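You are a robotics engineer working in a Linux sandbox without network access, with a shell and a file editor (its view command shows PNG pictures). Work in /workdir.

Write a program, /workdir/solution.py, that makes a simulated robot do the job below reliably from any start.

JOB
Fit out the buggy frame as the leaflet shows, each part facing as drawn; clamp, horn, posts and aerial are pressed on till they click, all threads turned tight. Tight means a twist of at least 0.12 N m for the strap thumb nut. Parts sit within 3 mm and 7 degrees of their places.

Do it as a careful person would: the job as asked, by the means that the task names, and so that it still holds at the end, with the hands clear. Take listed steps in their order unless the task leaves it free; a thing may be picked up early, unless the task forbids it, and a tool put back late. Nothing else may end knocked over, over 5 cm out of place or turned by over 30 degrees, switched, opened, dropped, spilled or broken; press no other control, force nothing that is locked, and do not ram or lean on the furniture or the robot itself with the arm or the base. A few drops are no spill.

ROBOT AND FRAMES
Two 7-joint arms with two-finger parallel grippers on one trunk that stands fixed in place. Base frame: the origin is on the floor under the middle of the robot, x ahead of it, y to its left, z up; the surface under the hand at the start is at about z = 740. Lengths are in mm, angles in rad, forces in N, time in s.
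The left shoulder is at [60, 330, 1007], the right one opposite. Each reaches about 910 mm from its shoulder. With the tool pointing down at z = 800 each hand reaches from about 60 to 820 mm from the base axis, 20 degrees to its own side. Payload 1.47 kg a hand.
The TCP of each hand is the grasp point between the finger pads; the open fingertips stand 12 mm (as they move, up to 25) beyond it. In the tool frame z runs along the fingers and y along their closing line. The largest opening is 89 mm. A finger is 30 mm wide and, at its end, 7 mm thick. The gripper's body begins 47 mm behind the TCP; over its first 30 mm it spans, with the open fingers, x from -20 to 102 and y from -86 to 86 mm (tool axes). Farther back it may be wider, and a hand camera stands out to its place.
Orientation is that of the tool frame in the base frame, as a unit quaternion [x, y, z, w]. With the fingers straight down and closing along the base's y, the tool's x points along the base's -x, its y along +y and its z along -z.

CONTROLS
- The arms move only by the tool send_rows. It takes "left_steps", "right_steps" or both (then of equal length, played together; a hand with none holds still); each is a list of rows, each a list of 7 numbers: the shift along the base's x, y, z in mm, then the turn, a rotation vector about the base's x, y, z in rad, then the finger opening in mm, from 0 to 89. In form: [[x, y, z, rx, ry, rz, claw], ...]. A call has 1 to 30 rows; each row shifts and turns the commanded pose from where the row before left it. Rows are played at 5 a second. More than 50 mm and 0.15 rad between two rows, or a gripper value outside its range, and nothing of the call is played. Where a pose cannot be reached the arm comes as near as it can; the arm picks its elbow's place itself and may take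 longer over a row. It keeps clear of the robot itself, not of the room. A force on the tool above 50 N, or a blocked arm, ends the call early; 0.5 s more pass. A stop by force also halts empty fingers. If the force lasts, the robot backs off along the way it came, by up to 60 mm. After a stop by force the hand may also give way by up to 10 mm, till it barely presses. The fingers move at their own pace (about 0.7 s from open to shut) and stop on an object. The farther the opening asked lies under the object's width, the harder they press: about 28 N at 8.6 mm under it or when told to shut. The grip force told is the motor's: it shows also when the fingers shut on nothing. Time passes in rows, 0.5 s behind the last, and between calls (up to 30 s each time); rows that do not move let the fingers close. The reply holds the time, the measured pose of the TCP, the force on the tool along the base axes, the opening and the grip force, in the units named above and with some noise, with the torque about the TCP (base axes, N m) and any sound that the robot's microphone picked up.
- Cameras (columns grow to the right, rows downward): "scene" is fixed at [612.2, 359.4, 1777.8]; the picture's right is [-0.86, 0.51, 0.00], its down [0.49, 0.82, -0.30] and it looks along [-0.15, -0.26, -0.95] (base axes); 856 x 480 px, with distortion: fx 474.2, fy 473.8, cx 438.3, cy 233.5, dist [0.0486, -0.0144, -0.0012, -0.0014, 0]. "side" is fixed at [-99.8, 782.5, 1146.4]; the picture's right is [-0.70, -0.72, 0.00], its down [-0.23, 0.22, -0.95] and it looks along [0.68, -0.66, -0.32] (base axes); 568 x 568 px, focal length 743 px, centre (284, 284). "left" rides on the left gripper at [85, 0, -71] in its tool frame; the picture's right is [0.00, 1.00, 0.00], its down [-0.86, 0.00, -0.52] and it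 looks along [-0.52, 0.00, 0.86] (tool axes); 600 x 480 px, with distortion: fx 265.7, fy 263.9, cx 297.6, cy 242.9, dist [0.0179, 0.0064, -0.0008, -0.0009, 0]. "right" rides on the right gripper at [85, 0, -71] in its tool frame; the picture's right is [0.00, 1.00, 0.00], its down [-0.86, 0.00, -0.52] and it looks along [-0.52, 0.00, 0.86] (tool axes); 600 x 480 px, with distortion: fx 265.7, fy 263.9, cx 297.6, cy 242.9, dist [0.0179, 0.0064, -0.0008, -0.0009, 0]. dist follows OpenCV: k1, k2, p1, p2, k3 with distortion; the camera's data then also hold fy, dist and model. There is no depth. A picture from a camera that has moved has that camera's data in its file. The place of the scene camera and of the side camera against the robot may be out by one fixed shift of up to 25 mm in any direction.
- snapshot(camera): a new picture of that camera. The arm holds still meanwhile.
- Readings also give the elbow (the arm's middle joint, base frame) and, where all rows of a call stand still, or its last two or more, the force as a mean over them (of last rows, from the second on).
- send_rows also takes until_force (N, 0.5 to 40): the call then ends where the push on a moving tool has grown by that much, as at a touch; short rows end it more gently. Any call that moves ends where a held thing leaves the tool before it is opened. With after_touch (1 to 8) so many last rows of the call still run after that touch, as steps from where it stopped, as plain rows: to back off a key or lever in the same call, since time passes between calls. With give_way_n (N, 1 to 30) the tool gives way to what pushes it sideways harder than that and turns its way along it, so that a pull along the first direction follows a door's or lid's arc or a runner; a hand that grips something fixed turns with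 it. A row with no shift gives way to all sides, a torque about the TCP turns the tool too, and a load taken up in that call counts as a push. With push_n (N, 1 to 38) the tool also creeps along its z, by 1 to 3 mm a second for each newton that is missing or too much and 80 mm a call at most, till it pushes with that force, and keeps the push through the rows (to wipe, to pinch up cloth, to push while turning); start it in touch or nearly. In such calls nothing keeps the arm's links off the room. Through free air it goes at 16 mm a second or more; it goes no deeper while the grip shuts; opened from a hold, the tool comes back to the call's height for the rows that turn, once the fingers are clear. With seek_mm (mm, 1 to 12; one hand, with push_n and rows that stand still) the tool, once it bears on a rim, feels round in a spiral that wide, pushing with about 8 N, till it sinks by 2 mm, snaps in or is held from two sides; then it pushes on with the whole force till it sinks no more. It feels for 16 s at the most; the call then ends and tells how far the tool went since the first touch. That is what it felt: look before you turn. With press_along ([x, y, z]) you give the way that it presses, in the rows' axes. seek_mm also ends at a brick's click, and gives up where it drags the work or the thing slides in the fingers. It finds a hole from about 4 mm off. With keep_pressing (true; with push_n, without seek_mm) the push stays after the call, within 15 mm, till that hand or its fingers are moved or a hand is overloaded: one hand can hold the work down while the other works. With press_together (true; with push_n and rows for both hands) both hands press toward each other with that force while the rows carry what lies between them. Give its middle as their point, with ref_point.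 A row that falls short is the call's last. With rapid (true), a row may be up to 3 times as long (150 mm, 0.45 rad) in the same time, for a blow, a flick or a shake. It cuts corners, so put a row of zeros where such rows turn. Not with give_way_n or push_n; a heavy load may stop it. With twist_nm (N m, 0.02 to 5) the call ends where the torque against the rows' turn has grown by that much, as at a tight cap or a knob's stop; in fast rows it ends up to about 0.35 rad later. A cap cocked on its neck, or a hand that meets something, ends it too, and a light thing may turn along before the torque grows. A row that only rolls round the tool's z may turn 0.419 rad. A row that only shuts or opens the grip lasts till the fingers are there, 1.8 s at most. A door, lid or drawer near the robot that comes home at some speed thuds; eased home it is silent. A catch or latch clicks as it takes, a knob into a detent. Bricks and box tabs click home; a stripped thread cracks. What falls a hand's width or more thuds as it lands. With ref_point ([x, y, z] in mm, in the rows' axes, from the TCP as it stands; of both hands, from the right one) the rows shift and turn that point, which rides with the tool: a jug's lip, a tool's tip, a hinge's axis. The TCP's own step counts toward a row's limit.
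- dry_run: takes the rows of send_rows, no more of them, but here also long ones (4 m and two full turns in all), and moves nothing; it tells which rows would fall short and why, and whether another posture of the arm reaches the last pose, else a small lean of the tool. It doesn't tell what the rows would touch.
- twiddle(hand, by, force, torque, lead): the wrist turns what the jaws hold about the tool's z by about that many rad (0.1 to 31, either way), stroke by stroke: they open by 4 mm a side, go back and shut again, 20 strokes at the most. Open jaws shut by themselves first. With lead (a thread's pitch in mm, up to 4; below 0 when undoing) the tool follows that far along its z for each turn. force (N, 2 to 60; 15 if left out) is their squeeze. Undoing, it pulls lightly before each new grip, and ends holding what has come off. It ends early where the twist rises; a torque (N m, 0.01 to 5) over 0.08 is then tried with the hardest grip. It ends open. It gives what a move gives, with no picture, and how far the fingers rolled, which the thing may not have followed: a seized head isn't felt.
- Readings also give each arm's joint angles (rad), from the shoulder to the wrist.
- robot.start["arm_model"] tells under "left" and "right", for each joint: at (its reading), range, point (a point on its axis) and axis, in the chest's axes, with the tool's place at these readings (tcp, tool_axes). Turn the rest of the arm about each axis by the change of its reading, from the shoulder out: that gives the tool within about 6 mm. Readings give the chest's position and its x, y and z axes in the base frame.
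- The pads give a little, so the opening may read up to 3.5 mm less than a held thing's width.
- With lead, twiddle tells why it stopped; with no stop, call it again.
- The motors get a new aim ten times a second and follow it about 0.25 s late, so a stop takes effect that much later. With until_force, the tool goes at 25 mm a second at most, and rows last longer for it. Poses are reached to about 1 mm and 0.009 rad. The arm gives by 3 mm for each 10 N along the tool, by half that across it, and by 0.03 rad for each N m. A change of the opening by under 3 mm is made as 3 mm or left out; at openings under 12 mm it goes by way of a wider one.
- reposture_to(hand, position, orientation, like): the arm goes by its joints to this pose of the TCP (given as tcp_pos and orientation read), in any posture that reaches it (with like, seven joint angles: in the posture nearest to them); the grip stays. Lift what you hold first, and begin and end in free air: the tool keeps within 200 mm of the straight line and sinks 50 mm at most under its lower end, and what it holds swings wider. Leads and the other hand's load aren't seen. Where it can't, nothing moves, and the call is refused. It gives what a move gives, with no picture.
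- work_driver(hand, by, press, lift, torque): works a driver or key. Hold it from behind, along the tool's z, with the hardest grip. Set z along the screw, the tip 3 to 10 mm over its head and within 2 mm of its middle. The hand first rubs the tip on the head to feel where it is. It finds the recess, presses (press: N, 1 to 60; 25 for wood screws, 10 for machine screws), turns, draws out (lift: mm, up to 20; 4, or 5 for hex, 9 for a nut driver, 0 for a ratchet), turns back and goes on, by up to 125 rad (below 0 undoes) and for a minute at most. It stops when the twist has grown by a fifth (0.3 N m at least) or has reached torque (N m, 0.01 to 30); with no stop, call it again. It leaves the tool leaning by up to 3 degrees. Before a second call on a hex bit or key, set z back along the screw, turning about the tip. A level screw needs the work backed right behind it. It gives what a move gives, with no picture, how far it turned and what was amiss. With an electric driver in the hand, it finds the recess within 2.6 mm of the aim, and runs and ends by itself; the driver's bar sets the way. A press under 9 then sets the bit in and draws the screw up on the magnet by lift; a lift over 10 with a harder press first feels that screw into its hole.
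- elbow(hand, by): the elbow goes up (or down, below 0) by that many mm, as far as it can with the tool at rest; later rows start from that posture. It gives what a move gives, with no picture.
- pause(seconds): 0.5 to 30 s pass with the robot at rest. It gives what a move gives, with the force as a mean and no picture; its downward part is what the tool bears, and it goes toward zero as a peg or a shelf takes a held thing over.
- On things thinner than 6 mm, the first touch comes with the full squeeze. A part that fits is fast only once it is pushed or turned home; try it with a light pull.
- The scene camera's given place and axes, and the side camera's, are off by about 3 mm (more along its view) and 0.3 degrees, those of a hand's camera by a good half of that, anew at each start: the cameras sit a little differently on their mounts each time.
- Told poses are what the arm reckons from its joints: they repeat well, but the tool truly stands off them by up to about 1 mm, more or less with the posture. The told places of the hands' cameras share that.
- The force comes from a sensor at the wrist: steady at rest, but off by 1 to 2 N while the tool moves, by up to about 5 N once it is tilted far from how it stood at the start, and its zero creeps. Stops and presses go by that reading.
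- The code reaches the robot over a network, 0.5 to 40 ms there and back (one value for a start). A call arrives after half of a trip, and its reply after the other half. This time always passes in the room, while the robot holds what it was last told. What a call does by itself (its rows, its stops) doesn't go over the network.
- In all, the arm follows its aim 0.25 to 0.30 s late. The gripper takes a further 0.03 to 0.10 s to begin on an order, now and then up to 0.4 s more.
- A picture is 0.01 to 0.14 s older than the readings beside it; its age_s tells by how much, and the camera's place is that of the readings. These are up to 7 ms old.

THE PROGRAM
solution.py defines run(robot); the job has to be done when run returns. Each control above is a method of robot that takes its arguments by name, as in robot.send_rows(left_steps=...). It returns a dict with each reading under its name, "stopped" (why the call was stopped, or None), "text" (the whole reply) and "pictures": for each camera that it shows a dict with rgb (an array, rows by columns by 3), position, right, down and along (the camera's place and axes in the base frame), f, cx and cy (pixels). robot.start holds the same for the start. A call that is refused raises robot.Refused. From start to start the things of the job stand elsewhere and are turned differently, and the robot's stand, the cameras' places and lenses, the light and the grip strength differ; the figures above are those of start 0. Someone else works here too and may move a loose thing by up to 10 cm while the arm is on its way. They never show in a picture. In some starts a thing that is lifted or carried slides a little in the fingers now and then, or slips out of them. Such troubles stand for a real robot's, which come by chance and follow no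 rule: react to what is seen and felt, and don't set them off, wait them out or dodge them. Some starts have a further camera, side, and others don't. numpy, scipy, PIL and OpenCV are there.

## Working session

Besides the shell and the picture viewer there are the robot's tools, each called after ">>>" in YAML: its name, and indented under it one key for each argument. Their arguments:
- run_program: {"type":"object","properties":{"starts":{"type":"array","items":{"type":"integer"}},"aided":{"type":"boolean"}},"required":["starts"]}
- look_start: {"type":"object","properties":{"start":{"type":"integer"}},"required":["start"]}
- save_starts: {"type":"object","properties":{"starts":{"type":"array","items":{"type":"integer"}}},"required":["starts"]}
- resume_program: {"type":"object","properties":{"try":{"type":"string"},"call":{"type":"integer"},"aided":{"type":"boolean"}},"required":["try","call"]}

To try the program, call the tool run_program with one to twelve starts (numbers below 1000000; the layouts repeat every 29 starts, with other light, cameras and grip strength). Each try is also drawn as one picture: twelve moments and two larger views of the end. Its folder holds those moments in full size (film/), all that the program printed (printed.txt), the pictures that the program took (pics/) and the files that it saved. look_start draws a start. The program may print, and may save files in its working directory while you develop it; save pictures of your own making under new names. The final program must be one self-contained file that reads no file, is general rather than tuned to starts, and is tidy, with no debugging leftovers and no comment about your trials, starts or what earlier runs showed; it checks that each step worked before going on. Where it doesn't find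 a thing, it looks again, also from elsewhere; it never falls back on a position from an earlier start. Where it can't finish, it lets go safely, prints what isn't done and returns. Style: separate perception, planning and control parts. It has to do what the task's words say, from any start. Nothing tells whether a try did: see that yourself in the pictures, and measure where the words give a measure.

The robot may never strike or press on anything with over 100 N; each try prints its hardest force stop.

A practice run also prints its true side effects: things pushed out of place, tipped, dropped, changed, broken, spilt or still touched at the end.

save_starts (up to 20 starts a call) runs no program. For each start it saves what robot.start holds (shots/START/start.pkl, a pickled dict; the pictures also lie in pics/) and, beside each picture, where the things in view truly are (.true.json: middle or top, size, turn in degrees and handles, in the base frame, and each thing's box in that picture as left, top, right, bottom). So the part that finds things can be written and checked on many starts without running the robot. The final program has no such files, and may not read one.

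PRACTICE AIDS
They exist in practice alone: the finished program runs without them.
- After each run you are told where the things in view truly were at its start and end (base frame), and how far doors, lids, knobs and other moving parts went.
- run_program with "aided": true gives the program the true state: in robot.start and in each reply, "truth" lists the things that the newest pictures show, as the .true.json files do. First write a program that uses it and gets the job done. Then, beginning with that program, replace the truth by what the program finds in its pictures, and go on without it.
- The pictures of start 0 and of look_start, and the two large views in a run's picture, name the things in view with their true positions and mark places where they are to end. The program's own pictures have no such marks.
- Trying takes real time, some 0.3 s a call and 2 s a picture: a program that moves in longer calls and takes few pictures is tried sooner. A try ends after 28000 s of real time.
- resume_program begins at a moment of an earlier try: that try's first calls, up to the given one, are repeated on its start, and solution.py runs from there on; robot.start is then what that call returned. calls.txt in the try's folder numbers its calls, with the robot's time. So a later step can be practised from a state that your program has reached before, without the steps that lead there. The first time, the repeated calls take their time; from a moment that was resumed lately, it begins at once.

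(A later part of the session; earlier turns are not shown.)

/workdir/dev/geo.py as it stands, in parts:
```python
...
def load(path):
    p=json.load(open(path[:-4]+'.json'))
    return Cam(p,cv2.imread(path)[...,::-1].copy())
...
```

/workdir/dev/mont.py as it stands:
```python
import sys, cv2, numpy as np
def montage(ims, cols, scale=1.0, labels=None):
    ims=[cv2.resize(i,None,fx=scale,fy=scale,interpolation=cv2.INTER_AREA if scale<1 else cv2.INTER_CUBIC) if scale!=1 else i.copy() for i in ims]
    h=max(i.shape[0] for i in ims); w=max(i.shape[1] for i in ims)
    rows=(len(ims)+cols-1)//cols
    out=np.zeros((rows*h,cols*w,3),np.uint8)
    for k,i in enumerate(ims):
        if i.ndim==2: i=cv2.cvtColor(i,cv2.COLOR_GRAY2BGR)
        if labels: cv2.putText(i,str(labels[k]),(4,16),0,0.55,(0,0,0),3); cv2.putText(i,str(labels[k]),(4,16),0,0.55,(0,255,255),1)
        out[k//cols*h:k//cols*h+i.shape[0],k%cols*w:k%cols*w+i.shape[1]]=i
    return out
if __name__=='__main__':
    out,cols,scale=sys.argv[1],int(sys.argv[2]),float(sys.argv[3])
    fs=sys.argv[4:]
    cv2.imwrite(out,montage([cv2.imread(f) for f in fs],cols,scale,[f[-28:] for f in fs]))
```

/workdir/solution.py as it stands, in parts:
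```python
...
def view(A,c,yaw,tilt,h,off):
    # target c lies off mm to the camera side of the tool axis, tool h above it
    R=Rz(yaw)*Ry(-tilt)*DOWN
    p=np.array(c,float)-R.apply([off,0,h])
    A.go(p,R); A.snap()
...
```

View /workdir/out/m1.png

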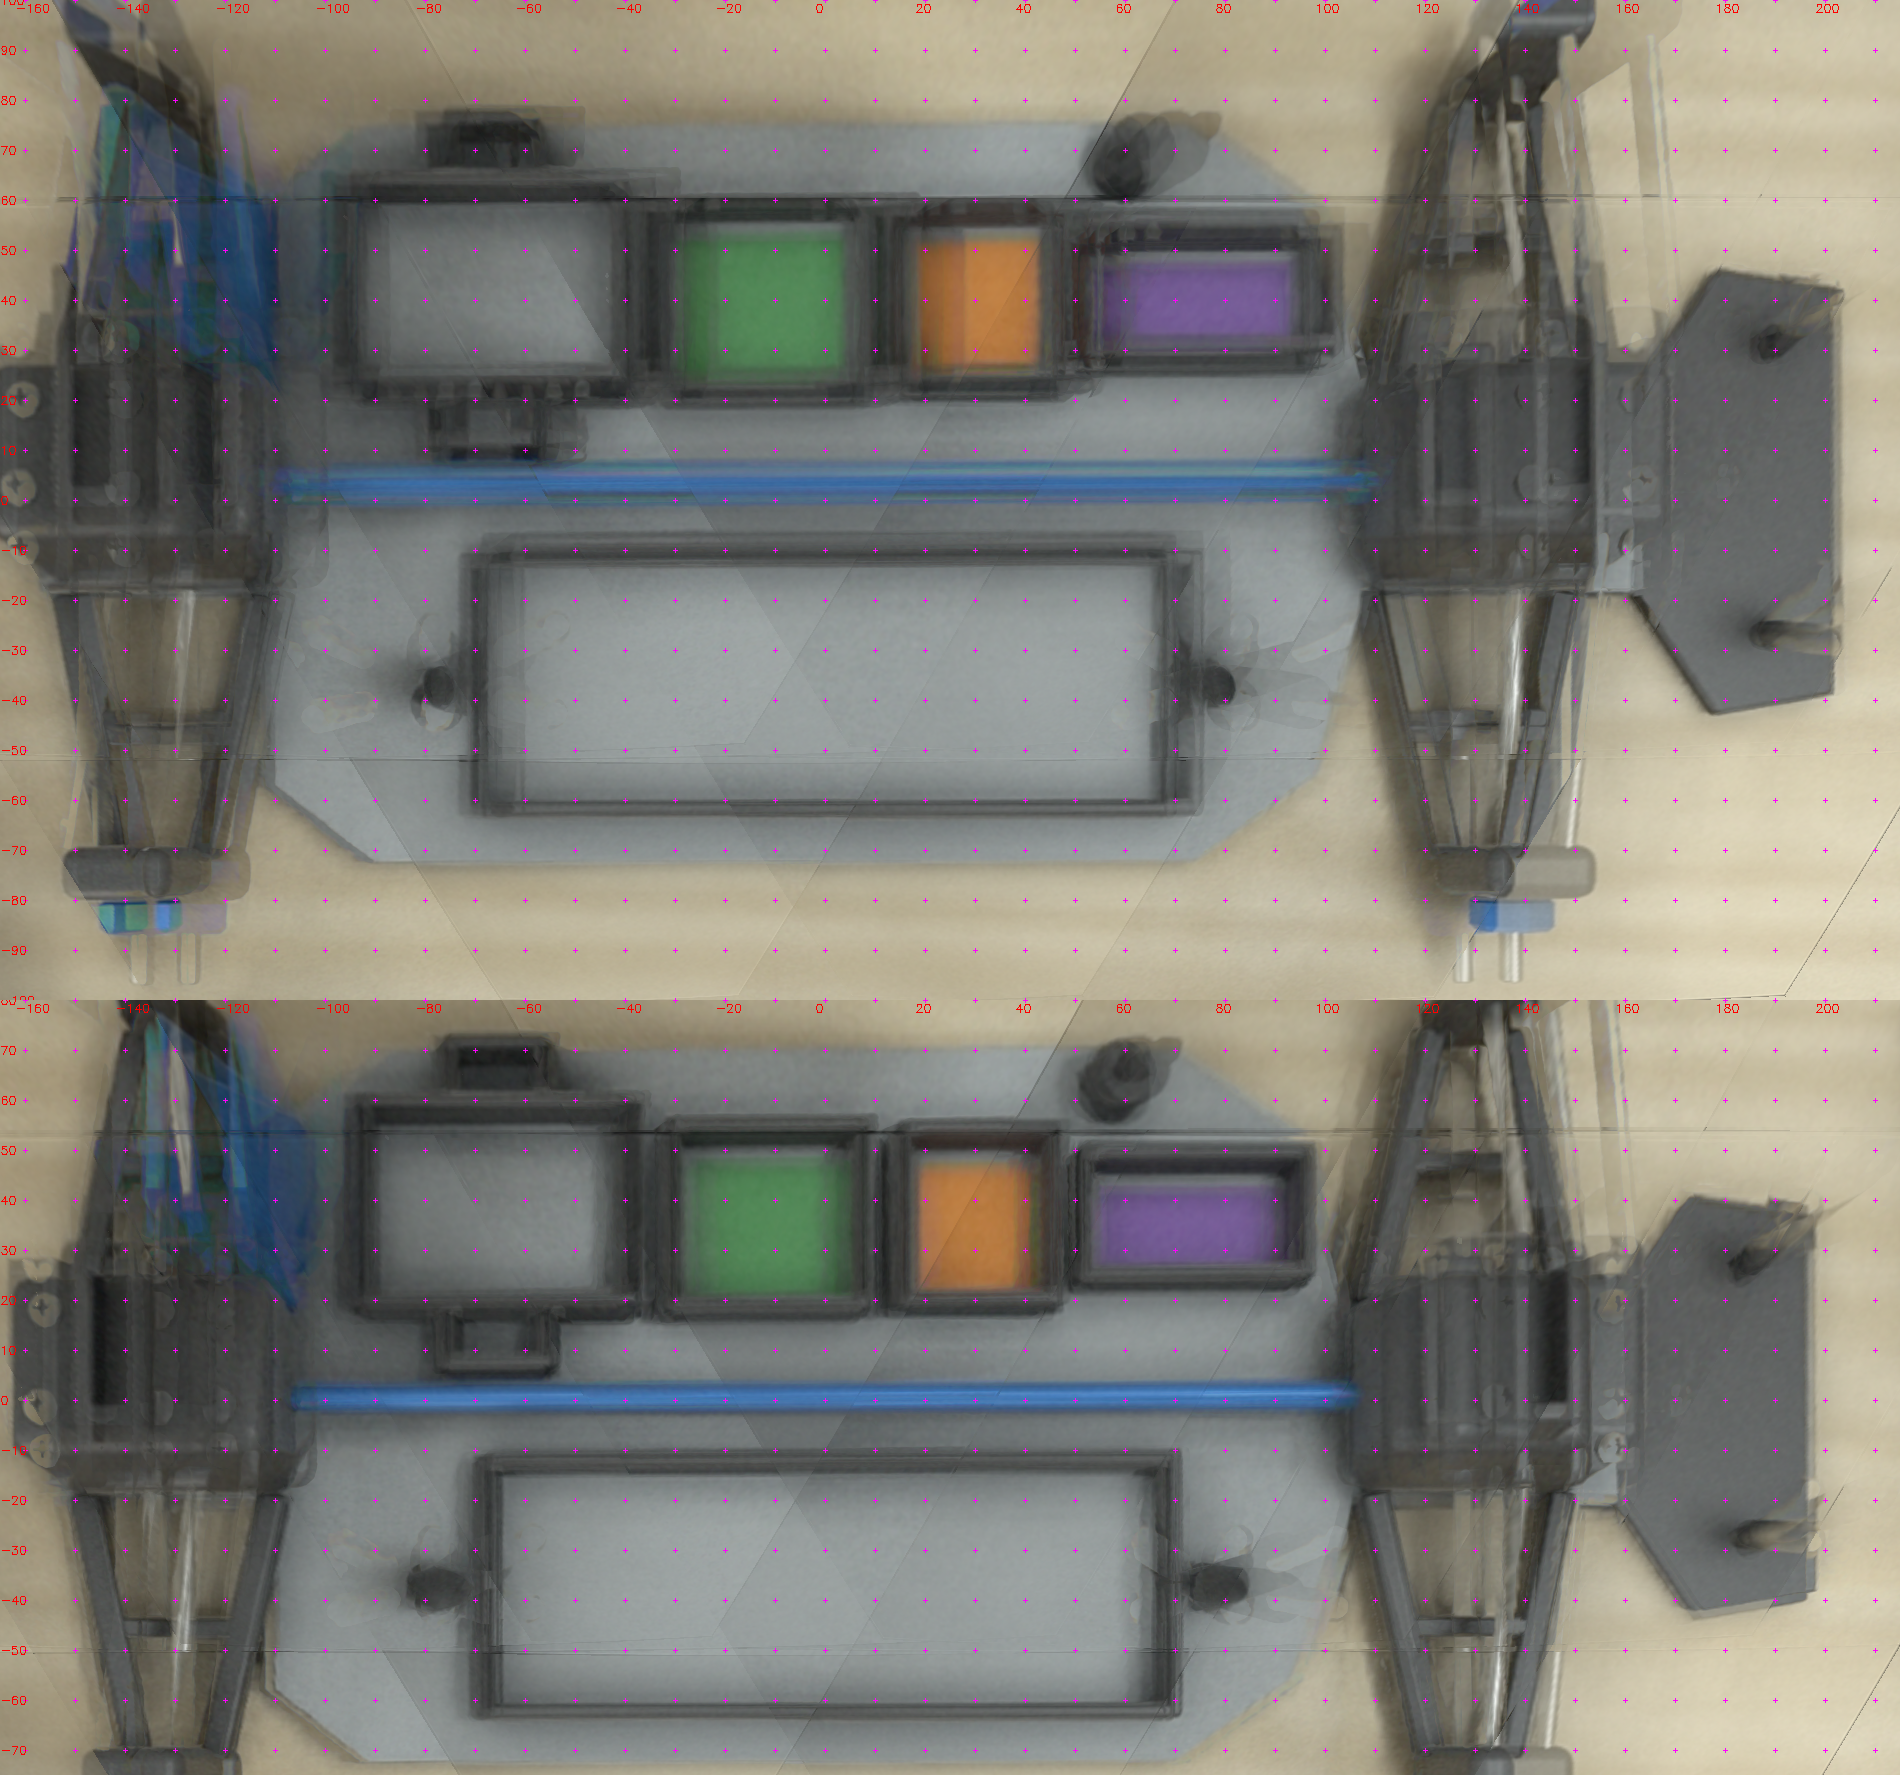

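```bash
cd /workdir; mkdir -p dev/src; cat > dev/src/a_geometry.py <<'EOF'
"""Fits out the buggy frame as its leaflet shows.

The file has five parts: geometry, the models of the things, perception (finding things in
the hand cameras' pictures), planning (grips, postures and ways) and control (the job itself).
Lengths are in mm, angles in rad; a pose is a 4 x 4 matrix.
"""
import itertools
from dataclasses import dataclass, field

import cv2
import numpy as np
from scipy.spatial.transform import Rotation

# ======================================================================================
# Geometry
# ======================================================================================

X, Y, Z = np.eye(3)


def unit(v):
    v = np.asarray(v, float)
    return v / np.maximum(np.linalg.norm(v, axis=-1, keepdims=True), 1e-12)


def turn(rotvec):
    return Rotation.from_rotvec(rotvec).as_matrix()


def rotvec_of(matrix):
    return Rotation.from_matrix(matrix).as_rotvec()


def pose(position=(0, 0, 0), axes=None):
    result = np.eye(4)
    result[:3, 3] = position
    if axes is not None:
        result[:3, :3] = axes
    return result


def flat_pose(x, y, z, yaw=0.0):
    return pose((x, y, z), turn(Z * yaw))


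def inverse(p):
    return pose(-p[:3, :3].T @ p[:3, 3], p[:3, :3].T)


def carry(p, points):
    """The points, given in the axes of pose p, in the axes that p is given in."""
    return np.asarray(points, float) @ p[:3, :3].T + p[:3, 3]


def shifted(p, by):
    return pose(p[:3, 3] + by, p[:3, :3])


def turned(p, rotvec, about):
    rotation = turn(rotvec)
    return pose(about + rotation @ (p[:3, 3] - about), rotation @ p[:3, :3])


def yaw_of(p):
    return np.arctan2(p[1, 0] - p[0, 1], p[0, 0] + p[1, 1])


def angle_between(a, b):
    """The angle of the turn that takes pose a to pose b."""
    return np.arccos(np.clip((np.trace(a[:3, :3].T @ b[:3, :3]) - 1) / 2, -1, 1))


def wrapped(angle, period=2 * np.pi):
    return (angle + period / 2) % period - period / 2


@dataclass
class Solid:
    """A convex solid between two like outlines; its edges are looked for if it is sharp."""
    colour: str
    bottom: np.ndarray
    top: np.ndarray
    round: bool = False
    sharp: bool = True


def slab(colour, outline, low, high, axis=2, sharp=True):
    rings = [np.insert(np.array(outline, float), axis, level, axis=1) for level in (low, high)]
    return Solid(colour, *rings, sharp=sharp)


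def box(colour, x0, x1, y0, y1, z0, z1, sharp=True):
    return slab(colour, [(x0, y0), (x1, y0), (x1, y1), (x0, y1)], z0, z1, sharp=sharp)


def rod(colour, start, end, radius, end_radius=None, sides=20, sharp=True):
    along = unit(np.subtract(end, start))
    first = unit(np.cross(Y if abs(along[1]) < 0.9 else X, along))
    angles = np.arange(sides) * 2 * np.pi / sides
    ring = np.outer(np.cos(angles), first) + np.outer(np.sin(angles), np.cross(along, first))
    ring *= 2 / (1 + np.cos(np.pi / sides))
    return Solid(colour, start + ring * radius, end + ring * (end_radius or radius), True, sharp)


def peg(colour, x, y, low, high, radius, end_radius=None, sides=20, sharp=True):
    return rod(colour, (x, y, low), (x, y, high), radius, end_radius, sides, sharp)


def mirrored(half):
    """An outline from its half on one side of the first axis."""
    return list(half) + [(a, -b) for a, b in reversed(half) if b]


class Shape:
    """A rigid set of convex solids, with points spread along its edges and over its faces."""

    def __init__(self, solids, spacing=2.0):
        self.solids = solids
        self.corners = np.vstack([np.vstack([s.bottom, s.top]) for s in solids])
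        self.middle = (self.corners.min(0) + self.corners.max(0)) / 2
        self.radius = np.linalg.norm(self.corners - self.middle, axis=1).max()
        self.planes = [self._planes(s) for s in solids]
        rings = [np.vstack([s.bottom, s.top]) for s in solids]
        self.lows = np.array([r.min(0) for r in rings])
        self.highs = np.array([r.max(0) for r in rings])
        self.colours = np.array([COLOUR_NAMES.index(s.colour) for s in solids])
        self._spread_edges(spacing)
        self._spread_skin(1.5 * spacing)

    @staticmethod
    def _planes(solid):
        """Outward normals and offsets: the sides first, then the bottom and the top."""
        bottom, top = solid.bottom, solid.top
        sides = np.cross(np.roll(bottom, -1, 0) - bottom, top - bottom)
        cap = np.cross(bottom - bottom[0], np.roll(bottom, -1, 0) - bottom[0]).sum(0)
        normals = unit(np.vstack([sides, cap, cap]))
        anchors = np.vstack([bottom, bottom[0], top[0]])
        inside = (bottom.mean(0) + top.mean(0)) / 2
        normals *= np.sign(((anchors - inside) * normals).sum(1))[:, None]
        return normals, (anchors * normals).sum(1)

    def _spread_edges(self, spacing):
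        rows = [np.zeros((0, 13))]
        for index, (solid, (normals, _)) in enumerate(zip(self.solids, self.planes)):
            count = len(solid.bottom) if solid.sharp else 0
            for i in range(count):
                j = (i + 1) % count
                for a, b, other in ((solid.bottom[i], solid.bottom[j], count),
                                    (solid.top[i], solid.top[j], count + 1),
                                    (solid.bottom[i], solid.top[i], (i - 1) % count)):
                    length = np.linalg.norm(b - a)
                    if length > 0.5:
                        n = max(1, int(length / spacing))
                        points = a + np.outer((np.arange(n) + 0.5) / n, b - a)
                        rest = np.r_[(b - a) / length, normals[i], normals[other], index]
                        rows.append(np.hstack([points, np.tile(rest, (n, 1))]))
        rows = np.vstack(rows)
        self.edge_points, self.edge_runs = rows[:, 0:3], rows[:, 3:6]
        self.edge_faces = rows[:, 6:9], rows[:, 9:12]
        self.edge_solids = rows[:, 12].astype(int)

    def _spread_skin(self, spacing):
        points, normals, colours = [], [], []
        for solid, (faces, _), colour in zip(self.solids, self.planes, self.colours):
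            count = len(solid.bottom)
            patches = [(solid.bottom[i - 1], solid.bottom[i], solid.top[i - 1], solid.top[i],
                        faces[(i - 1) % count]) for i in range(count)]
            for ring, face in ((solid.bottom, faces[-2]), (solid.top, faces[-1])):
                patches += [(ring[i], ring[i + 1], ring[-i - 1], ring[-i - 2], face)
                            for i in range((count - 1) // 2)]
            for a, b, c, d, face in patches:
                n = int(max(np.linalg.norm(b - a), np.linalg.norm(d - c)) / spacing) + 1
                m = int(max(np.linalg.norm(c - a), np.linalg.norm(d - b)) / spacing) + 1
                u, v = [g.reshape(-1, 1) for g in np.meshgrid((np.arange(n) + 0.5) / n,
                                                              (np.arange(m) + 0.5) / m)]
                points.append((a + u * (b - a)) * (1 - v) + (c + u * (d - c)) * v)
                normals.append(np.tile(face, (n * m, 1)))
                colours.append(np.full(n * m, colour))
        points, normals, colours = np.vstack(points), np.vstack(normals), np.hstack(colours)
        cells = np.hstack([np.floor(points / spacing), np.round(normals), colours[:, None]])
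        keep = np.unique(cells, axis=0, return_index=True)[1]
        keep = keep[self.distance(points[keep] + 0.03 * normals[keep], 0.1) > 0]
        self.skin, self.skin_normals, self.skin_colours = points[keep], normals[keep], colours[keep]

    def distance(self, points, within):
        """How far each point lies outside the shape (a little less at corners), up to within."""
        result = np.full(len(points), float(within))
        if len(points):
            near = np.all((self.lows - within < points.max(0)) & (self.highs + within > points.min(0)), 1)
            for index in np.flatnonzero(near):
                normals, offsets = self.planes[index]
                result = np.minimum(result, (points @ normals.T - offsets).max(1))
        return result

    def cast(self, origin, rays):
        """For each ray from origin the distance to the first solid met, and that solid."""
        depth, which = np.full(len(rays), np.inf), np.full(len(rays), -1)
        to = (self.lows + self.highs) / 2 - origin
        reach = ((self.highs - self.lows) ** 2).sum(1) / 4
        near = (to ** 2).sum(1) - np.maximum(rays @ to.T, 0) ** 2 < reach
        for index in np.flatnonzero(near.any(0)):
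            some = np.flatnonzero(near[:, index])
            normals, offsets = self.planes[index]
            slope = rays[some] @ normals.T
            at = (offsets - normals @ origin) / np.where(np.abs(slope) < 1e-9, 1e-9, slope)
            enter = np.where(slope <= -1e-9, at, -np.inf).max(1)
            leave = np.where(slope > -1e-9, at, np.inf).min(1)
            first = (enter < leave) & (enter > 0) & (enter < depth[some])
            depth[some[first]], which[some[first]] = enter[first], index
        return depth, which


EOF
cat > dev/src/c_vision.py <<'EOF'
# ======================================================================================
# Perception
# ======================================================================================

class View:
    """One picture, white-balanced on the table top, and the camera that took it."""

    def __init__(self, picture, place=None):
        self.rgb = np.asarray(picture["rgb"], np.float32)
        self.focal = np.array([picture["f"], picture.get("fy", picture["f"])])
        self.centre = np.array([picture["cx"], picture["cy"]])
        self.lens = np.array(picture.get("dist", np.zeros(5)), float)
        self.place = self.told_place(picture) if place is None else place

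    @staticmethod
    def told_place(picture):
        u, _, v = np.linalg.svd(np.array([picture["right"], picture["down"], picture["along"]]).T)
        return pose(picture["position"], u @ v)

    @property
    def eye(self):
        return self.place[:3, 3]

    def project(self, points):
        local = (points - self.eye) @ self.place[:3, :3]
        depth = np.maximum(local[..., 2], 1.0)
        x, y = local[..., 0] / depth, local[..., 1] / depth
        k1, k2, p1, p2, k3 = self.lens
        r2 = np.minimum(x * x + y * y, 3.0)
        radial = 1 + r2 * (k1 + r2 * (k2 + r2 * k3))
        bent = np.stack([x * radial + 2 * p1 * x * y + p2 * (r2 + 2 * x * x),
                         y * radial + 2 * p2 * x * y + p1 * (r2 + 2 * y * y)], -1)
        return bent * self.focal + self.centre

    def rays(self, pixels):
        plain = ((np.asarray(pixels, float) - self.centre) / self.focal).reshape(-1, 1, 2)
        plain = cv2.undistortPoints(plain, np.eye(3), self.lens).reshape(-1, 2)
        return unit(np.c_[plain, np.ones(len(plain))]) @ self.place[:3, :3].T

    def on_level(self, pixels, height):
        rays = self.rays(pixels)
        return self.eye + rays * ((height - self.eye[2]) / np.minimum(rays[:, 2], -1e-3))[:, None]

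    def holds(self, pixels, margin=2):
        size = np.array(self.rgb.shape[1::-1])
        return np.all((pixels >= margin) & (pixels <= size - 1 - margin), -1)

    def sample(self, pixels, image=None, mode=cv2.INTER_CUBIC):
        pixels = np.asarray(pixels, np.float32)
        return cv2.remap(self.rgb if image is None else image, pixels[..., 0], pixels[..., 1], mode,
                         borderMode=cv2.BORDER_REPLICATE)


def cast(bodies, origin, rays):
    """First hits of rays on bodies (shape, pose): distance, colour and the body's number."""
    depth = np.full(len(rays), np.inf)
    colour, body = np.zeros(len(rays), int), np.full(len(rays), -1)
    for index, (shape, place) in enumerate(bodies):
        to = carry(place, shape.middle) - origin
        if (to @ to - np.maximum(rays @ to, 0) ** 2 < shape.radius ** 2).any():
            hit, solid = shape.cast(carry(inverse(place), origin), rays @ place[:3, :3])
            first = hit < depth
            depth[first], colour[first], body[first] = hit[first], shape.colours[solid[first]], index
    return depth, colour, body


class Outline:
    """The points of a shape's outline that a view shows, and the colour step across each."""

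    def __init__(self, view, shape, place, others, most=700):
        eye = carry(inverse(place), view.eye)
        fronts = [((eye - shape.edge_points) * face).sum(1) > 0 for face in shape.edge_faces]
        chosen = np.flatnonzero(fronts[0] != fronts[1])
        chosen = chosen[view.holds(view.project(carry(place, shape.edge_points[chosen])), 4)]
        if len(chosen) > 2 * most:
            chosen = chosen[np.linspace(0, len(chosen) - 1, 2 * most).astype(int)]
        local = shape.edge_points[chosen]
        points, runs = carry(place, local), shape.edge_runs[chosen] @ place[:3, :3].T
        pixels = view.project(points)
        along = unit(view.project(points + 0.1 * runs) - pixels)
        across = np.c_[along[:, 1], -along[:, 0]]
        sights = unit(points - view.eye)
        outward = unit(np.cross(runs, sights))
        bulge = (shape.edge_faces[0][chosen] + shape.edge_faces[1][chosen]) @ place[:3, :3].T
        outward *= np.sign((outward * bulge).sum(1))[:, None]
        across *= np.sign(((view.project(points + 0.1 * outward) - pixels) * across).sum(1))[:, None]
        distance = np.linalg.norm(points - view.eye, axis=1)
        pixel = (distance / view.focal[0])[:, None]
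        rays = [unit(points + side * pixel * outward - view.eye) for side in (-0.3, 0.3, -1.2, 1.6)]
        depth, colour, body = [a.reshape(4, -1) for a in
                               cast([(shape, place)] + list(others), view.eye, np.vstack(rays))]
        keep = ((body[0] == 0) & (colour[0] == shape.colours[shape.edge_solids[chosen]])
                & (depth[0] > distance - 2.5) & (depth[1] > distance - 1.5)
                & (colour[0] == colour[2]) & (colour[1] == colour[3]))
        step = (COLOURS[colour[0]] - COLOURS[colour[1]]) @ CONTRAST.T
        size = np.linalg.norm(step, axis=1)
        keep &= size > 25
        self.view, self.chosen = view, chosen[keep]
        self.local, self.across, self.pixels = local[keep], across[keep], pixels[keep]
        self.filter = (step[keep] / size[keep, None] ** 2) @ CONTRAST
        self.size = size[keep]

    def strengths(self, reach):
        """How well the picture shows each colour step, at half pixels across the outline."""
        steps = np.arange(-2 * reach - 2, 2 * reach + 3) / 2
        along = np.c_[-self.across[:, 1], self.across[:, 0]]
        line = self.pixels[:, None] + steps[:, None] * self.across[:, None]
        colours = sum(self.view.sample(line + side * along[:, None]) for side in (-0.8, 0, 0.8)) / 3
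        profile = np.einsum("nsc,nc->ns", colours, self.filter)
        return (profile[:, :-4] + profile[:, 1:-3] - profile[:, 3:-1] - profile[:, 4:]) / 2

    def offsets(self, strengths, expected, window):
        """The place of the best step near the expected one, and how much it can be trusted."""
        reach = (strengths.shape[1] - 1) / 4
        steps = np.arange(strengths.shape[1]) / 2 - reach
        peaks = np.zeros_like(strengths)
        inner = strengths[:, 1:-1]
        peaks[:, 1:-1] = np.where((inner > strengths[:, :-2]) & (inner >= strengths[:, 2:]), inner, 0)
        best = (peaks * np.exp(-0.5 * ((steps - expected[:, None]) / window) ** 2)).argmax(1)
        best = np.clip(best, 1, len(steps) - 2)
        rows = np.arange(len(best))
        left, mid, right = (strengths[rows, best + k] for k in (-1, 0, 1))
        fine = np.clip(0.5 * (left - right) / np.minimum(left - 2 * mid + right, -1e-6), -1, 1)
        height = peaks[rows, best]
        trust = np.clip((height - 0.08) / 0.2, 0, 1) * np.clip(height * self.size / 25, 0, 1)
        return steps[best] + fine / 2, trust

    def slopes(self, place, pivot, axes):
        """Pixels across the outline for each mm along, and each rad about, the given axes."""
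        points = carry(place, self.local)
        base = self.view.project(points)
        pull = np.stack([((self.view.project(points + 0.01 * a) - base) * self.across).sum(1) * 100
                         for a in np.eye(3)], 1)
        return np.hstack([pull @ axes, np.cross(points - pivot, pull) @ axes])


@dataclass
class Fit:
    place: np.ndarray
    share: float = 0.0  # of the outline that was found where the pose puts it
    count: int = 0      # outline points in view


def fit_pose(shape, start, views, freedom, others=(), axes=np.eye(3), pivot=None, reach=8):
    """Moves a shape till its outline lies on the edges in the views.

    freedom says how far it may be off along (mm) and about (rad) the three axes, and
    others holds, for each view, the bodies that may hide it or lie behind it.
    """
    freedom = np.maximum(np.array(freedom, float), 1e-6)
    pivot = shape.middle if pivot is None else pivot
    place, moved, fit = start, np.zeros(6), Fit(start)
    for stage_reach, window in ((reach, 2.0), (4, 1.5), (3, 1.2), (3, 1.0)):
        about = carry(place, pivot)
        outlines = [Outline(v, shape, place, o) for v, o in zip(views, others or [()] * len(views))]
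        outlines = [o for o in outlines if len(o.local)]
        if sum(len(o.local) for o in outlines) < 8:
            return Fit(place)
        strengths = [o.strengths(stage_reach) for o in outlines]
        slopes = [o.slopes(place, about, axes) for o in outlines]
        jacobian = np.vstack(slopes)
        step = np.zeros(6)
        if stage_reach > 4:
            step = best_step(np.vstack(strengths), jacobian, freedom, stage_reach)
        for _ in range(5):
            found = [o.offsets(s, j @ step, window) for o, s, j in zip(outlines, strengths, slopes)]
            offset, trust = (np.hstack(a) for a in zip(*found))
            miss = offset - jacobian @ step
            weight = trust / (1 + (miss / (0.5 * window)) ** 2) ** 2
            weight *= 4 / (1 + len(weight) / 150)
            normal = jacobian.T @ (jacobian * weight[:, None]) + np.diag(freedom ** -2)
            step = np.linalg.solve(normal, jacobian.T @ (weight * offset) - moved / freedom ** 2)
        moved += step
        place = shifted(turned(place, axes @ step[3:], about), axes @ step[:3])
        miss = np.abs(offset - jacobian @ step)
        fit = Fit(place, float(np.mean((trust > 0.3) & (miss < 1.0))), len(miss))
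    return fit


def best_step(strengths, jacobian, freedom, reach):
    """Of a grid of small moves, the one that brings most of the outline onto its edges."""
    if len(strengths) > 300:
        some = np.linspace(0, len(strengths) - 1, 300).astype(int)
        strengths, jacobian = strengths[some], jacobian[some]
    scaled = jacobian * freedom
    _, sizes, ways = np.linalg.svd(scaled / np.sqrt(len(scaled)), full_matrices=False)
    spans = np.minimum(2 * sizes[:3], 0.7 * reach)
    ticks = [np.linspace(-s, s, 2 * int(s / 0.7) + 1) * (s >= 0.7) / max(size, 1e-9)
             for s, size in zip(spans, sizes)]
    grid = np.stack(np.meshgrid(*ticks), -1).reshape(-1, 3) @ ways[:3]
    at = np.rint(2 * (grid @ scaled.T + reach)).astype(int)
    padded = np.pad(np.clip(strengths, 0, 0.45), ((0, 0), (1, 1)))
    scores = padded[np.arange(len(strengths)), np.clip(at + 1, 0, padded.shape[1] - 1)].mean(1)
    return grid[np.argmax(scores * (1 - 0.02 * (grid ** 2).sum(1)))] * freedom


EOF
python3 - <<'EOF'
import sys,glob; sys.path.insert(0,'dev')
from geo import *
from scipy.spatial.transform import Rotation as Rot
# colours of tops, balanced on the table
def col(f,P,tab):
    c=load(f); g=lambda p: np.median(cv2.getRectSubPix(c.rgb,(5,5),tuple(c.project(np.array(p,float)))).reshape(-1,3),0)
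    return g(P),g(tab)
for n,f,P in [('plate','005_start0/pics/032_left',[545,100,743]),('wall','005_start0/pics/032_left',[579,-12,772]),('green pad','005_start0/pics/032_left',[617,116,743]),('orange pad','005_start0/pics/032_left',[617,74,743]),('purple','005_start0/pics/032_left',[617,31,743]),('blue','005_start0/pics/032_left',[579.5,60,752])]:
    print(n,col('runs/'+f+'.png',P,[680,60,740]))
for s in range(0,29,4):
    c=load(f'shots/{s}/pics/000_left.png'); im=c.rgb[:280].reshape(-1,3).astype(float)
    m=(im[:,0]>im[:,2]*1.15)&(im[:,1]>im[:,0]*0.7)&(im[:,2]>im[:,0]*0.45)&(im[:,0]>80)
    print(s,np.median(im[m],0),m.mean())
EOF
```

```text
plate (array([110., 116., 115.]), array([136., 122.,  90.]))
wall (array([78., 82., 81.]), array([136., 122.,  90.]))
green pad (array([44., 90., 48.]), array([136., 122.,  90.]))
orange pad (array([156.,  86.,  34.]), array([136., 122.,  90.]))
purple (array([ 89.,  65., 126.]), array([136., 122.,  90.]))
blue (array([ 32.,  77., 137.]), array([136., 122.,  90.]))
0 [186. 172. 134.] 0.5976011904761904
4 [127. 122.  97.] 0.5301071428571429
8 [155. 131.  98.] 0.4065297619047619
12 [180. 154. 117.] 0.7057916666666667
16 [154. 137. 106.] 0.6543095238095238
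20 [135. 123. 101.] 0.4981607142857143
24 [160. 142. 103.] 0.3951607142857143
28 [155. 139. 107.] 0.5983690476190476
```

```bash
cd /workdir; cat > dev/src/b_models.py <<'EOF'
# ======================================================================================
# Models of the things
# ======================================================================================

PALETTE = {
    "table": (170, 150, 115), "black": (58, 57, 55), "plate": (130, 135, 137),
    "steel": (175, 175, 172), "white": (175, 172, 163), "red": (175, 45, 42),
    "green": (52, 112, 58), "orange": (190, 102, 42), "purple": (105, 68, 145),
    "yellow": (185, 150, 42), "blue": (42, 92, 160), "lime": (160, 170, 45),
    "brass": (165, 120, 50), "board": (140, 105, 70), "paper": (205, 202, 192),
    "hole": (20, 20, 20), "finger": (35, 34, 32),
}
COLOUR_NAMES = list(PALETTE)
COLOURS = np.array(list(PALETTE.values()), float)
# Colour steps are weighed so that a change of hue counts for more than a shadow.
_SHADE = unit(PALETTE["table"])
CONTRAST = 2.0 * np.eye(3) - 1.3 * np.outer(_SHADE, _SHADE)


def walls(colour, x, y, length, width, low, high, thick=3.0):
    """Four walls round a pocket of the given inner size."""
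    a, b = length / 2, width / 2
    return [box(colour, x - a - thick, x + a + thick, y + b, y + b + thick, low, high),
            box(colour, x - a - thick, x + a + thick, y - b - thick, y - b, low, high),
            box(colour, x + a, x + a + thick, y - b, y + b, low, high),
            box(colour, x - a - thick, x - a, y - b, y + b, low, high)]


def chamfered(a, b, cut):
    return mirrored([(a, b - cut), (a - cut, b), (cut - a, b), (-a, b - cut)])


EOF
cat > dev/par.py <<'EOF'
"""parametric models for dimension fitting"""
from lib import *
def mk(**d):
    def deco(f): f.defaults=d; return f
    return deco
class P(dict):
    __getattr__=dict.__getitem__
@mk(zp=3,xr=-110,xr2=-90,yr=56,W=74,xf1=75,xf2=98,yf2=55,xf3=108,yf3=18,mx=-65.5,my=38,ml=52,mw=38,mh=13,th=3,
    ex=-12,ey=36,el=36,ew=34,eh=11,rx=30,ry=36,rl=28,rw=32,rh=11,sx=74,sy=36,sl=42,sw=22,sh=13,px=0,py=-38,pl=134,pw=48,ph=11,
    cx=-65.5,cy=26.5,cl=18,cw=9,ch=11,ct=2.5,gl=15,gw=14,ol=11,ow=13,ul=18,uw=8,shz=10,shr=2.5,
    tx=80,tx2=-80,ty=-38,tr=4.5,th1=26,tr2=3,th2=41,bx=186,by=30,br=3,bh=38,fz=6,f0=162,f0y=20,f1=176,f1y=43,f2=199,f2y=38,
    ax=60,ay=63,ar=6,ah=11,ar2=2.5,ah2=21,AX=128.5,gx=23,gy=20,gh=32,scx=15,scy=12,scr=3.2,sch=33.5,kl=6.5,kw=32,kh=42,kt=2.5,mpx=-108,mpt=4,mpy0=20,mpy1=56,mph=40)
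def frame(p):
    S=[slab('plate',mirrored([(p.xf3,p.yf3),(p.xf2,p.yf2),(p.xf1,p.W),(p.xr2,p.W),(p.xr,p.yr)]),0,p.zp),
       box('plate',-150,165,-20,20,0,p.zp,sharp=False)]
    S+=walls('black',p.mx,p.my,p.ml,p.mw,p.zp,p.mh,p.th)+walls('black',p.ex,p.ey,p.el,p.ew,p.zp,p.eh,p.th)+walls('black',p.rx,p.ry,p.rl,p.rw,p.zp,p.rh,p.th)
    S+=walls('black',p.sx,p.sy,p.sl,p.sw,p.zp,p.sh,p.th)+walls('black',p.px,p.py,p.pl,p.pw,p.zp,p.ph,p.th)
    for s in (1,-1): S+=walls('black',p.cx,p.my+s*p.cy,p.cl,p.cw,p.zp,p.ch,p.ct)
    for c,x,y,a,b in (('green',p.ex,p.ey,p.gl,p.gw),('orange',p.rx,p.ry,p.ol,p.ow),('purple',p.sx,p.sy,p.ul,p.uw)):
        S.append(box(c,x-a,x+a,y-b,y+b,p.zp,p.zp+0.3))
    S.append(rod('blue',(-108,0,p.shz),(108,0,p.shz),p.shr))
    for x in (p.tx,p.tx2): S+=[peg('black',x,p.ty,p.zp,p.th1,p.tr),peg('steel',x,p.ty,p.th1,p.th2,p.tr2)]
    S.append(slab('black',mirrored([(p.f2,p.f2y),(p.f1,p.f1y),(p.f0,p.f0y)]),0,p.fz))
    for s in (1,-1): S.append(peg('steel',p.bx,s*p.by,p.fz,p.bh,p.br))
    S+=[peg('black',p.ax,p.ay,p.zp,p.ah,p.ar),peg('black',p.ax,p.ay,p.ah,p.ah2,p.ar2)]
    S.append(box('blue',p.mpx-p.mpt/2,p.mpx+p.mpt/2,p.mpy0,p.mpy1,p.zp,p.mph))
    for x in (p.AX,-p.AX):
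        S.append(box('black',x-p.gx,x+p.gx,-p.gy,p.gy,p.zp,p.gh))
        S+=walls('black',x,0,p.kl,p.kw,p.gh,p.kh,p.kt)
        for a in (1,-1):
            for b in (1,-1): S.append(peg('steel',x+a*p.scx,b*p.scy,p.gh,p.sch,p.scr,sides=12))
            S.append(slab('black',[(x-23,a*20),(x+23,a*20),(x+9,a*82),(x-9,a*82)],4,28,sharp=False))
            S.append(rod('blue',(x,a*82,16),(x,a*97,16),6,sharp=False))
    return S
@mk(r=18,x0=-25,x1=17,x2=25,pr=5.2,p0=-38,p1=-30,z=18)
def motor(p): return [rod('steel',(p.x0,0,p.z),(p.x1,0,p.z),p.r,sides=32),rod('red',(p.x1,0,p.z),(p.x2,0,p.z),p.r,sides=32),rod('brass',(p.p0,0,p.z),(p.p1,0,p.z),p.pr,sides=12)]
@mk(a=17,b=16,h=16,fa=14.5,fp=4.2,ft=0.8,H=23)
def esc(p): return [box('green',-p.a,p.a,-p.b,p.b,0,p.h)]+[box('steel',-p.fa,p.fa,k*p.fp-p.ft,k*p.fp+p.ft,p.h,p.H) for k in range(-3,4)]
@mk(a=13,b=15,h=18,sp=5,sw=1.5,y0=6.5,y1=13)
def receiver(p): return [box('orange',-p.a,p.a,-p.b,p.b,0,p.h)]+[box('black',k*p.sp-p.sw,k*p.sp+p.sw,s*p.y0,s*p.y1,p.h,p.h+0.1) for k in (-1.5,-.5,.5,1.5) for s in (1,-1)]
@mk(a=20,b=10,h=26,H=35,x=10,dr=6.5,dh=36.5,r=3,t=42.5)
def servo(p): return [box('purple',-p.a,p.a,-p.b,p.b,0,p.h),box('black',-p.a,p.a,-p.b,p.b,p.h,p.H),peg('black',p.x,0,p.H,p.dh,p.dr),peg('brass',p.x,0,p.dh,p.t,p.r,sides=12)]
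@mk(a=60,A=66,b=23,h=23,la=50,lb=15)
def pack(p): return [box('yellow',-p.a,p.a,-p.b,p.b,0,p.h),box('black',p.a,p.A,-p.b,p.b,0,p.h),box('black',-p.A,-p.a,-p.b,p.b,0,p.h),box('black',-p.la,p.la,-p.lb,p.lb,p.h,p.h+0.1)]
@mk(a=88,b=9,c=4,h=5,ha=27,hb=4,H=18,x=80,r=3.3)
def strap(p): return [slab('white',chamfered(p.a,p.b,p.c),0,p.h),box('white',-p.ha,p.ha,-p.hb,p.hb,p.h,p.H)]+[peg('hole',s*p.x,0,p.h,p.h+0.1,p.r,sides=12) for s in (1,-1)]
@mk(a=12,b=45,c=5,h=4,ha=4,hb=14,H=16,y=30,r=3.5)
def brace(p): return [slab('white',chamfered(p.a,p.b,p.c),0,p.h),box('white',-p.ha,p.ha,-p.hb,p.hb,p.h,p.H)]+[peg('hole',0,s*p.y,p.h,p.h+0.1,p.r,sides=12) for s in (1,-1)]
@mk(x0=-18,W=62,x1=-8,x2=10,y2=44,x3=16,y3=32,x4=20,y4=20,x5=22,y5=8,h=18,y=30,r=3.5)
def buffer(p): return [slab('black',mirrored([(p.x5,p.y5),(p.x4,p.y4),(p.x3,p.y3),(p.x2,p.y2),(p.x1,p.W),(p.x0,p.W)]),0,p.h)]+[peg('hole',0,s*p.y,p.h,p.h+0.1,p.r,sides=12) for s in (1,-1)]
@mk(a=8,b=30,i=23,h=39,H=46)
def clamp(p): return [box('yellow',-p.a,p.a,-p.b,p.b,p.h,p.H),box('yellow',-p.a,p.a,p.i,p.b,0,p.h),box('yellow',-p.a,p.a,-p.b,-p.i,0,p.h)]
@mk(r=7,h=14,w=3.5,L=25,z0=8,z1=12,sr=3,sh=16,by=21,br=2,bh=17,hr=3.3)
def horn(p): return [peg('red',0,0,0,p.h,p.r,sides=24),box('red',-p.w,p.w,-p.L,-5,p.z0,p.z1),peg('steel',0,0,p.h,p.sh,p.sr,sides=10),peg('steel',0,-p.by,p.z1,p.bh,p.br,sides=8),peg('hole',0,0,-0.1,0,p.hr,sides=10)]
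@mk(r=10.7,z0=3,h=12,cr=7,hr=2.9)
def nut(p): return [peg('red',0,0,p.z0,p.h,p.r,sides=28),peg('red',0,0,0,p.z0,p.cr),peg('hole',0,0,p.h,p.h+0.1,p.hr,sides=12)]
@mk(r=7,h=15,h2=18,r2=4,h3=55,r3=2,H=60)
def post(p): return [peg('black',0,0,0,p.h,p.r),peg('black',0,0,p.h,p.h2,p.r,p.r2),peg('black',0,0,p.h2,p.h3,p.r2,sides=16),peg('black',0,0,p.h3,p.H,p.r2,p.r3,sides=16)]
@mk(r=7,h=15,h2=18,r2=1.9,h3=92,r3=2.4,H=99)
def aerial(p): return [peg('lime',0,0,0,p.h,p.r),peg('lime',0,0,p.h,p.h2,p.r,p.r2),peg('lime',0,0,p.h2,p.h3,p.r2,sides=12),peg('black',0,0,p.h3,p.H,p.r3,sides=12)]
def stay(c,p): return [box(c,-p.t,p.t,-p.a,p.a,0,p.z0),slab(c,[(p.b,p.z0),(p.W,p.z1),(p.W,p.H-p.c),(p.W-p.c,p.H),(p.c-p.W,p.H),(-p.W,p.H-p.c),(-p.W,p.z1),(-p.b,p.z0)],-p.t,p.t,axis=0)]
@mk(t=2.5,a=15,b=16,z0=10,W=42,z1=28,c=2,H=38)
def red(p): return stay('red',p)
@mk(t=2.5,a=15,b=16,z0=10,W=42,z1=42,c=2,H=52)
def blue(p): return stay('blue',p)
EOF
cat > dev/lib.py <<'EOF'
import glob,os,json,sys
for _f in sorted(glob.glob('/workdir/dev/src/*.py')):
    exec(compile(open(_f).read(),_f,'exec'))
def loadpic(path):
    p=json.load(open(path[:-4]+'.json')); p['rgb']=cv2.imread(path)[...,::-1].copy(); return p
def draw(view,shape,place,others=(),k=3,pad=15,im=None):
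    o=Outline(view,shape,place,others)
    if not len(o.local): return np.zeros((10,10,3),np.uint8)
    off,tr=o.offsets(o.strengths(3),np.zeros(len(o.local)),1.2)
    lo=np.maximum(o.pixels.min(0)-pad,0).astype(int); hi=(o.pixels.max(0)+pad).astype(int)
    im=np.clip(255*(np.clip(view.rgb[lo[1]:hi[1],lo[0]:hi[0],::-1],0,255)/255)**0.75,0,255).astype(np.uint8)
    if k>20: k=k/max(im.shape[:2])
    im=cv2.resize(im,None,fx=k,fy=k,interpolation=cv2.INTER_CUBIC)
    for p,t,f in zip(o.pixels,tr,off):
        q=((p-lo+0.5)*k-0.5)
        cv2.circle(im,tuple(int(round(v)) for v in q),1,(0,255,0) if t>0.3 and abs(f)<1 else (255,0,255),-1)
    return im
EOF
cat > dev/dims.py <<'EOF'
from lib import *
import par
from mont import montage
def balance(v):
    im=v.rgb[:280].reshape(-1,3)[::7]
    m=(im[:,0]>im[:,2]*1.15)&(im[:,1]>im[:,0]*0.8)&(im[:,2]>im[:,0]*0.55)&(im[:,0]>80)
    v.rgb=(v.rgb*(COLOURS[0]/np.median(im[m],0))).astype(np.float32)
def crude_fingers(v):
    tool=v.place@inverse(pose([85,0,-71],np.array([[0,1,0],[-0.856,0,-0.517],[-0.517,0,0.856]]).T))
    return (CF,tool)
CF=Shape([box('finger',-17,17,s*43,s*90,-60,14) for s in (1,-1)]+[box('finger',-30,42,-90,90,-100,-45)],10)
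def sample_map(shape):
    # express edge samples as (solid, vertex a, vertex b, fraction)
    out=[]
    for p,r,s in zip(shape.edge_points,shape.edge_runs,shape.edge_solids):
        V=np.vstack([shape.solids[s].bottom,shape.solids[s].top]); d=V-p; t=d@r; off=np.linalg.norm(d-np.outer(t,r),axis=1)
        on=np.flatnonzero(off<1e-6); a=on[np.argmin(t[on])]; b=on[np.argmax(t[on])]
        base=sum(2*len(q.bottom) for q in shape.solids[:s])
        out.append((base+a,base+b,-t[a]/(t[b]-t[a])))
    return np.array(out)
def corners(f,p): return np.vstack([np.vstack([s.bottom,s.top]) for s in f(par.P(p))])
def fit_dims(f,p,views,place,free,fixed=(),iters=4,view_sigma=(0.5,0.002),others=None,prior=1.5,spacing=1.5,windows=None):
    p=dict(p); p0=dict(p); keys=[k for k in p if k not in fixed]; n=len(keys)
    per=[np.zeros(6) for v in views]; tot=np.zeros(6)
    for it in range(iters):
        shape=Shape(f(par.P(p)),spacing); M=sample_map(shape); a,b,t=M[:,0].astype(int),M[:,1].astype(int),M[:,2:]
        c0=corners(f,p); D=np.stack([(corners(f,{**p,k:p[k]+0.01})-c0)*100 for k in keys],-1)
        D=D[a]*(1-t[...,None])+D[b]*t[...,None]
        N=n+6+6*len(views); H=np.zeros((N,N)); g=np.zeros(N); about=carry(place,shape.middle); allm=[]
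        win=[2.5,1.5,1.2,1,1,1,1,1][it] if windows is None else windows[it]
        for i,v in enumerate(views):
            pl=shifted(turned(place,per[i][3:],about),per[i][:3])
            o=Outline(v,shape,pl,[crude_fingers(v)] if others is None else others[i],most=2000)
            if len(o.local)<5: continue
            off,tr=o.offsets(o.strengths(6),np.zeros(len(o.local)),win)
            J=o.slopes(pl,about,np.eye(3)); Jp=np.einsum('nc,nck->nk',J[:,:3]@pl[:3,:3],D[o.chosen])
            w=tr/(1+(off/(0.7*win))**2)**2; allm.append(off[tr>0.3])
            A=np.hstack([Jp,J,J]); idx=np.r_[0:n+6,n+6+6*i:n+12+6*i]
            H[np.ix_(idx,idx)]+=A.T@(A*w[:,None]); g[idx]+=A.T@(w*off)
        sig=np.r_[[prior]*n,np.maximum(free,1e-5),np.tile([view_sigma[0]]*3+[view_sigma[1]]*3,len(views))]
        cur=np.r_[[p[k]-p0[k] for k in keys],tot,np.hstack(per)]
        H+=np.diag(sig**-2.); x=np.linalg.solve(H,g-cur/sig**2); sd=np.sqrt(np.diag(np.linalg.inv(H)))
        for k,d in zip(keys,x): p[k]+=d
        tot+=x[n:n+6]; place=shifted(turned(place,x[n+3:n+6],about),x[n:n+3])
        for i in range(len(views)): per[i]+=x[n+6+6*i:n+12+6*i]
    print(f.__name__,'pos',np.round(place[:3,3],2),'yaw',round(np.degrees(yaw_of(place)),2),'med',np.round(np.median(abs(np.hstack(allm))),2),' '.join(f'{k}={p[k]:.2f}'+('?' if s>0.4 else '') for k,s in zip(keys,sd)))
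    places=[shifted(turned(place,q[3:],about),q[:3]) for q in per]
    return p,place,places,np.array(per)
def getview(f,corr=None):
    v=View(loadpic(f)); balance(v)
    if corr is not None: v.place=v.place@corr
    return v
EOF
cat > dev/t_frame.py <<'EOF'
from dims import *
import pickle
fs=sorted(glob.glob('runs/005_start0/pics/*left.png'))[4:]+sorted(glob.glob('runs/005_start0/pics/*right.png'))[4:]
fs+=[f'runs/006_start0/pics/{n}.png' for n in ('184_right','189_right','206_right','083_left','102_left')]
cor={'left':pose([0.16,0.43,2.5],turn(np.array([0.06,-0.19,0.41])/100)),'right':pose([0.3,0.2,0.56],turn(np.array([-0.08,-0.02,0.22])/100))}
V=[getview(f,cor['left' if 'left' in f else 'right']) for f in fs]
place=flat_pose(579.6,104.8,740,-np.pi/2)
p,place,places,per=fit_dims(par.frame,par.frame.defaults,V,place,[2,2,0,0,0,0],iters=7,view_sigma=(0.3,0.001),windows=[2.5,2,1.5,1.5,1.2,1,1])
pickle.dump((p,place,places,fs),open('out/frame.pkl','wb'))
print(np.round(per[:,:3].std(0),2),np.round(per[:,3:].std(0),4))
sh=Shape(par.frame(par.P(p)))
cv2.imwrite('out/m1.png',montage([draw(V[i],sh,places[i],[crude_fingers(V[i])],k=950) for i in (2,8,21,34)],2))
EOF
time PYTHONPATH=dev python3 dev/t_frame.py
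```

```text
Traceback (most recent call last):
  File "/workdir/dev/t_frame.py", line 1, in <module>
    from dims import *
  File "/workdir/dev/dims.py", line 1, in <module>
    from lib import *
  File "/workdir/dev/lib.py", line 3, in <module>
    exec(compile(open(_f).read(),_f,'exec'))
    ~~~~^^^^^^^^^^^^^^^^^^^^^^^^^^^^^^^^^^^^
  File "/workdir/dev/src/a_geometry.py", line 10, in <module>
    import cv2
ModuleNotFoundError: No module named 'cv2'

real	0m0.066s
user	0m0.044s
sys	0m0.011s
```

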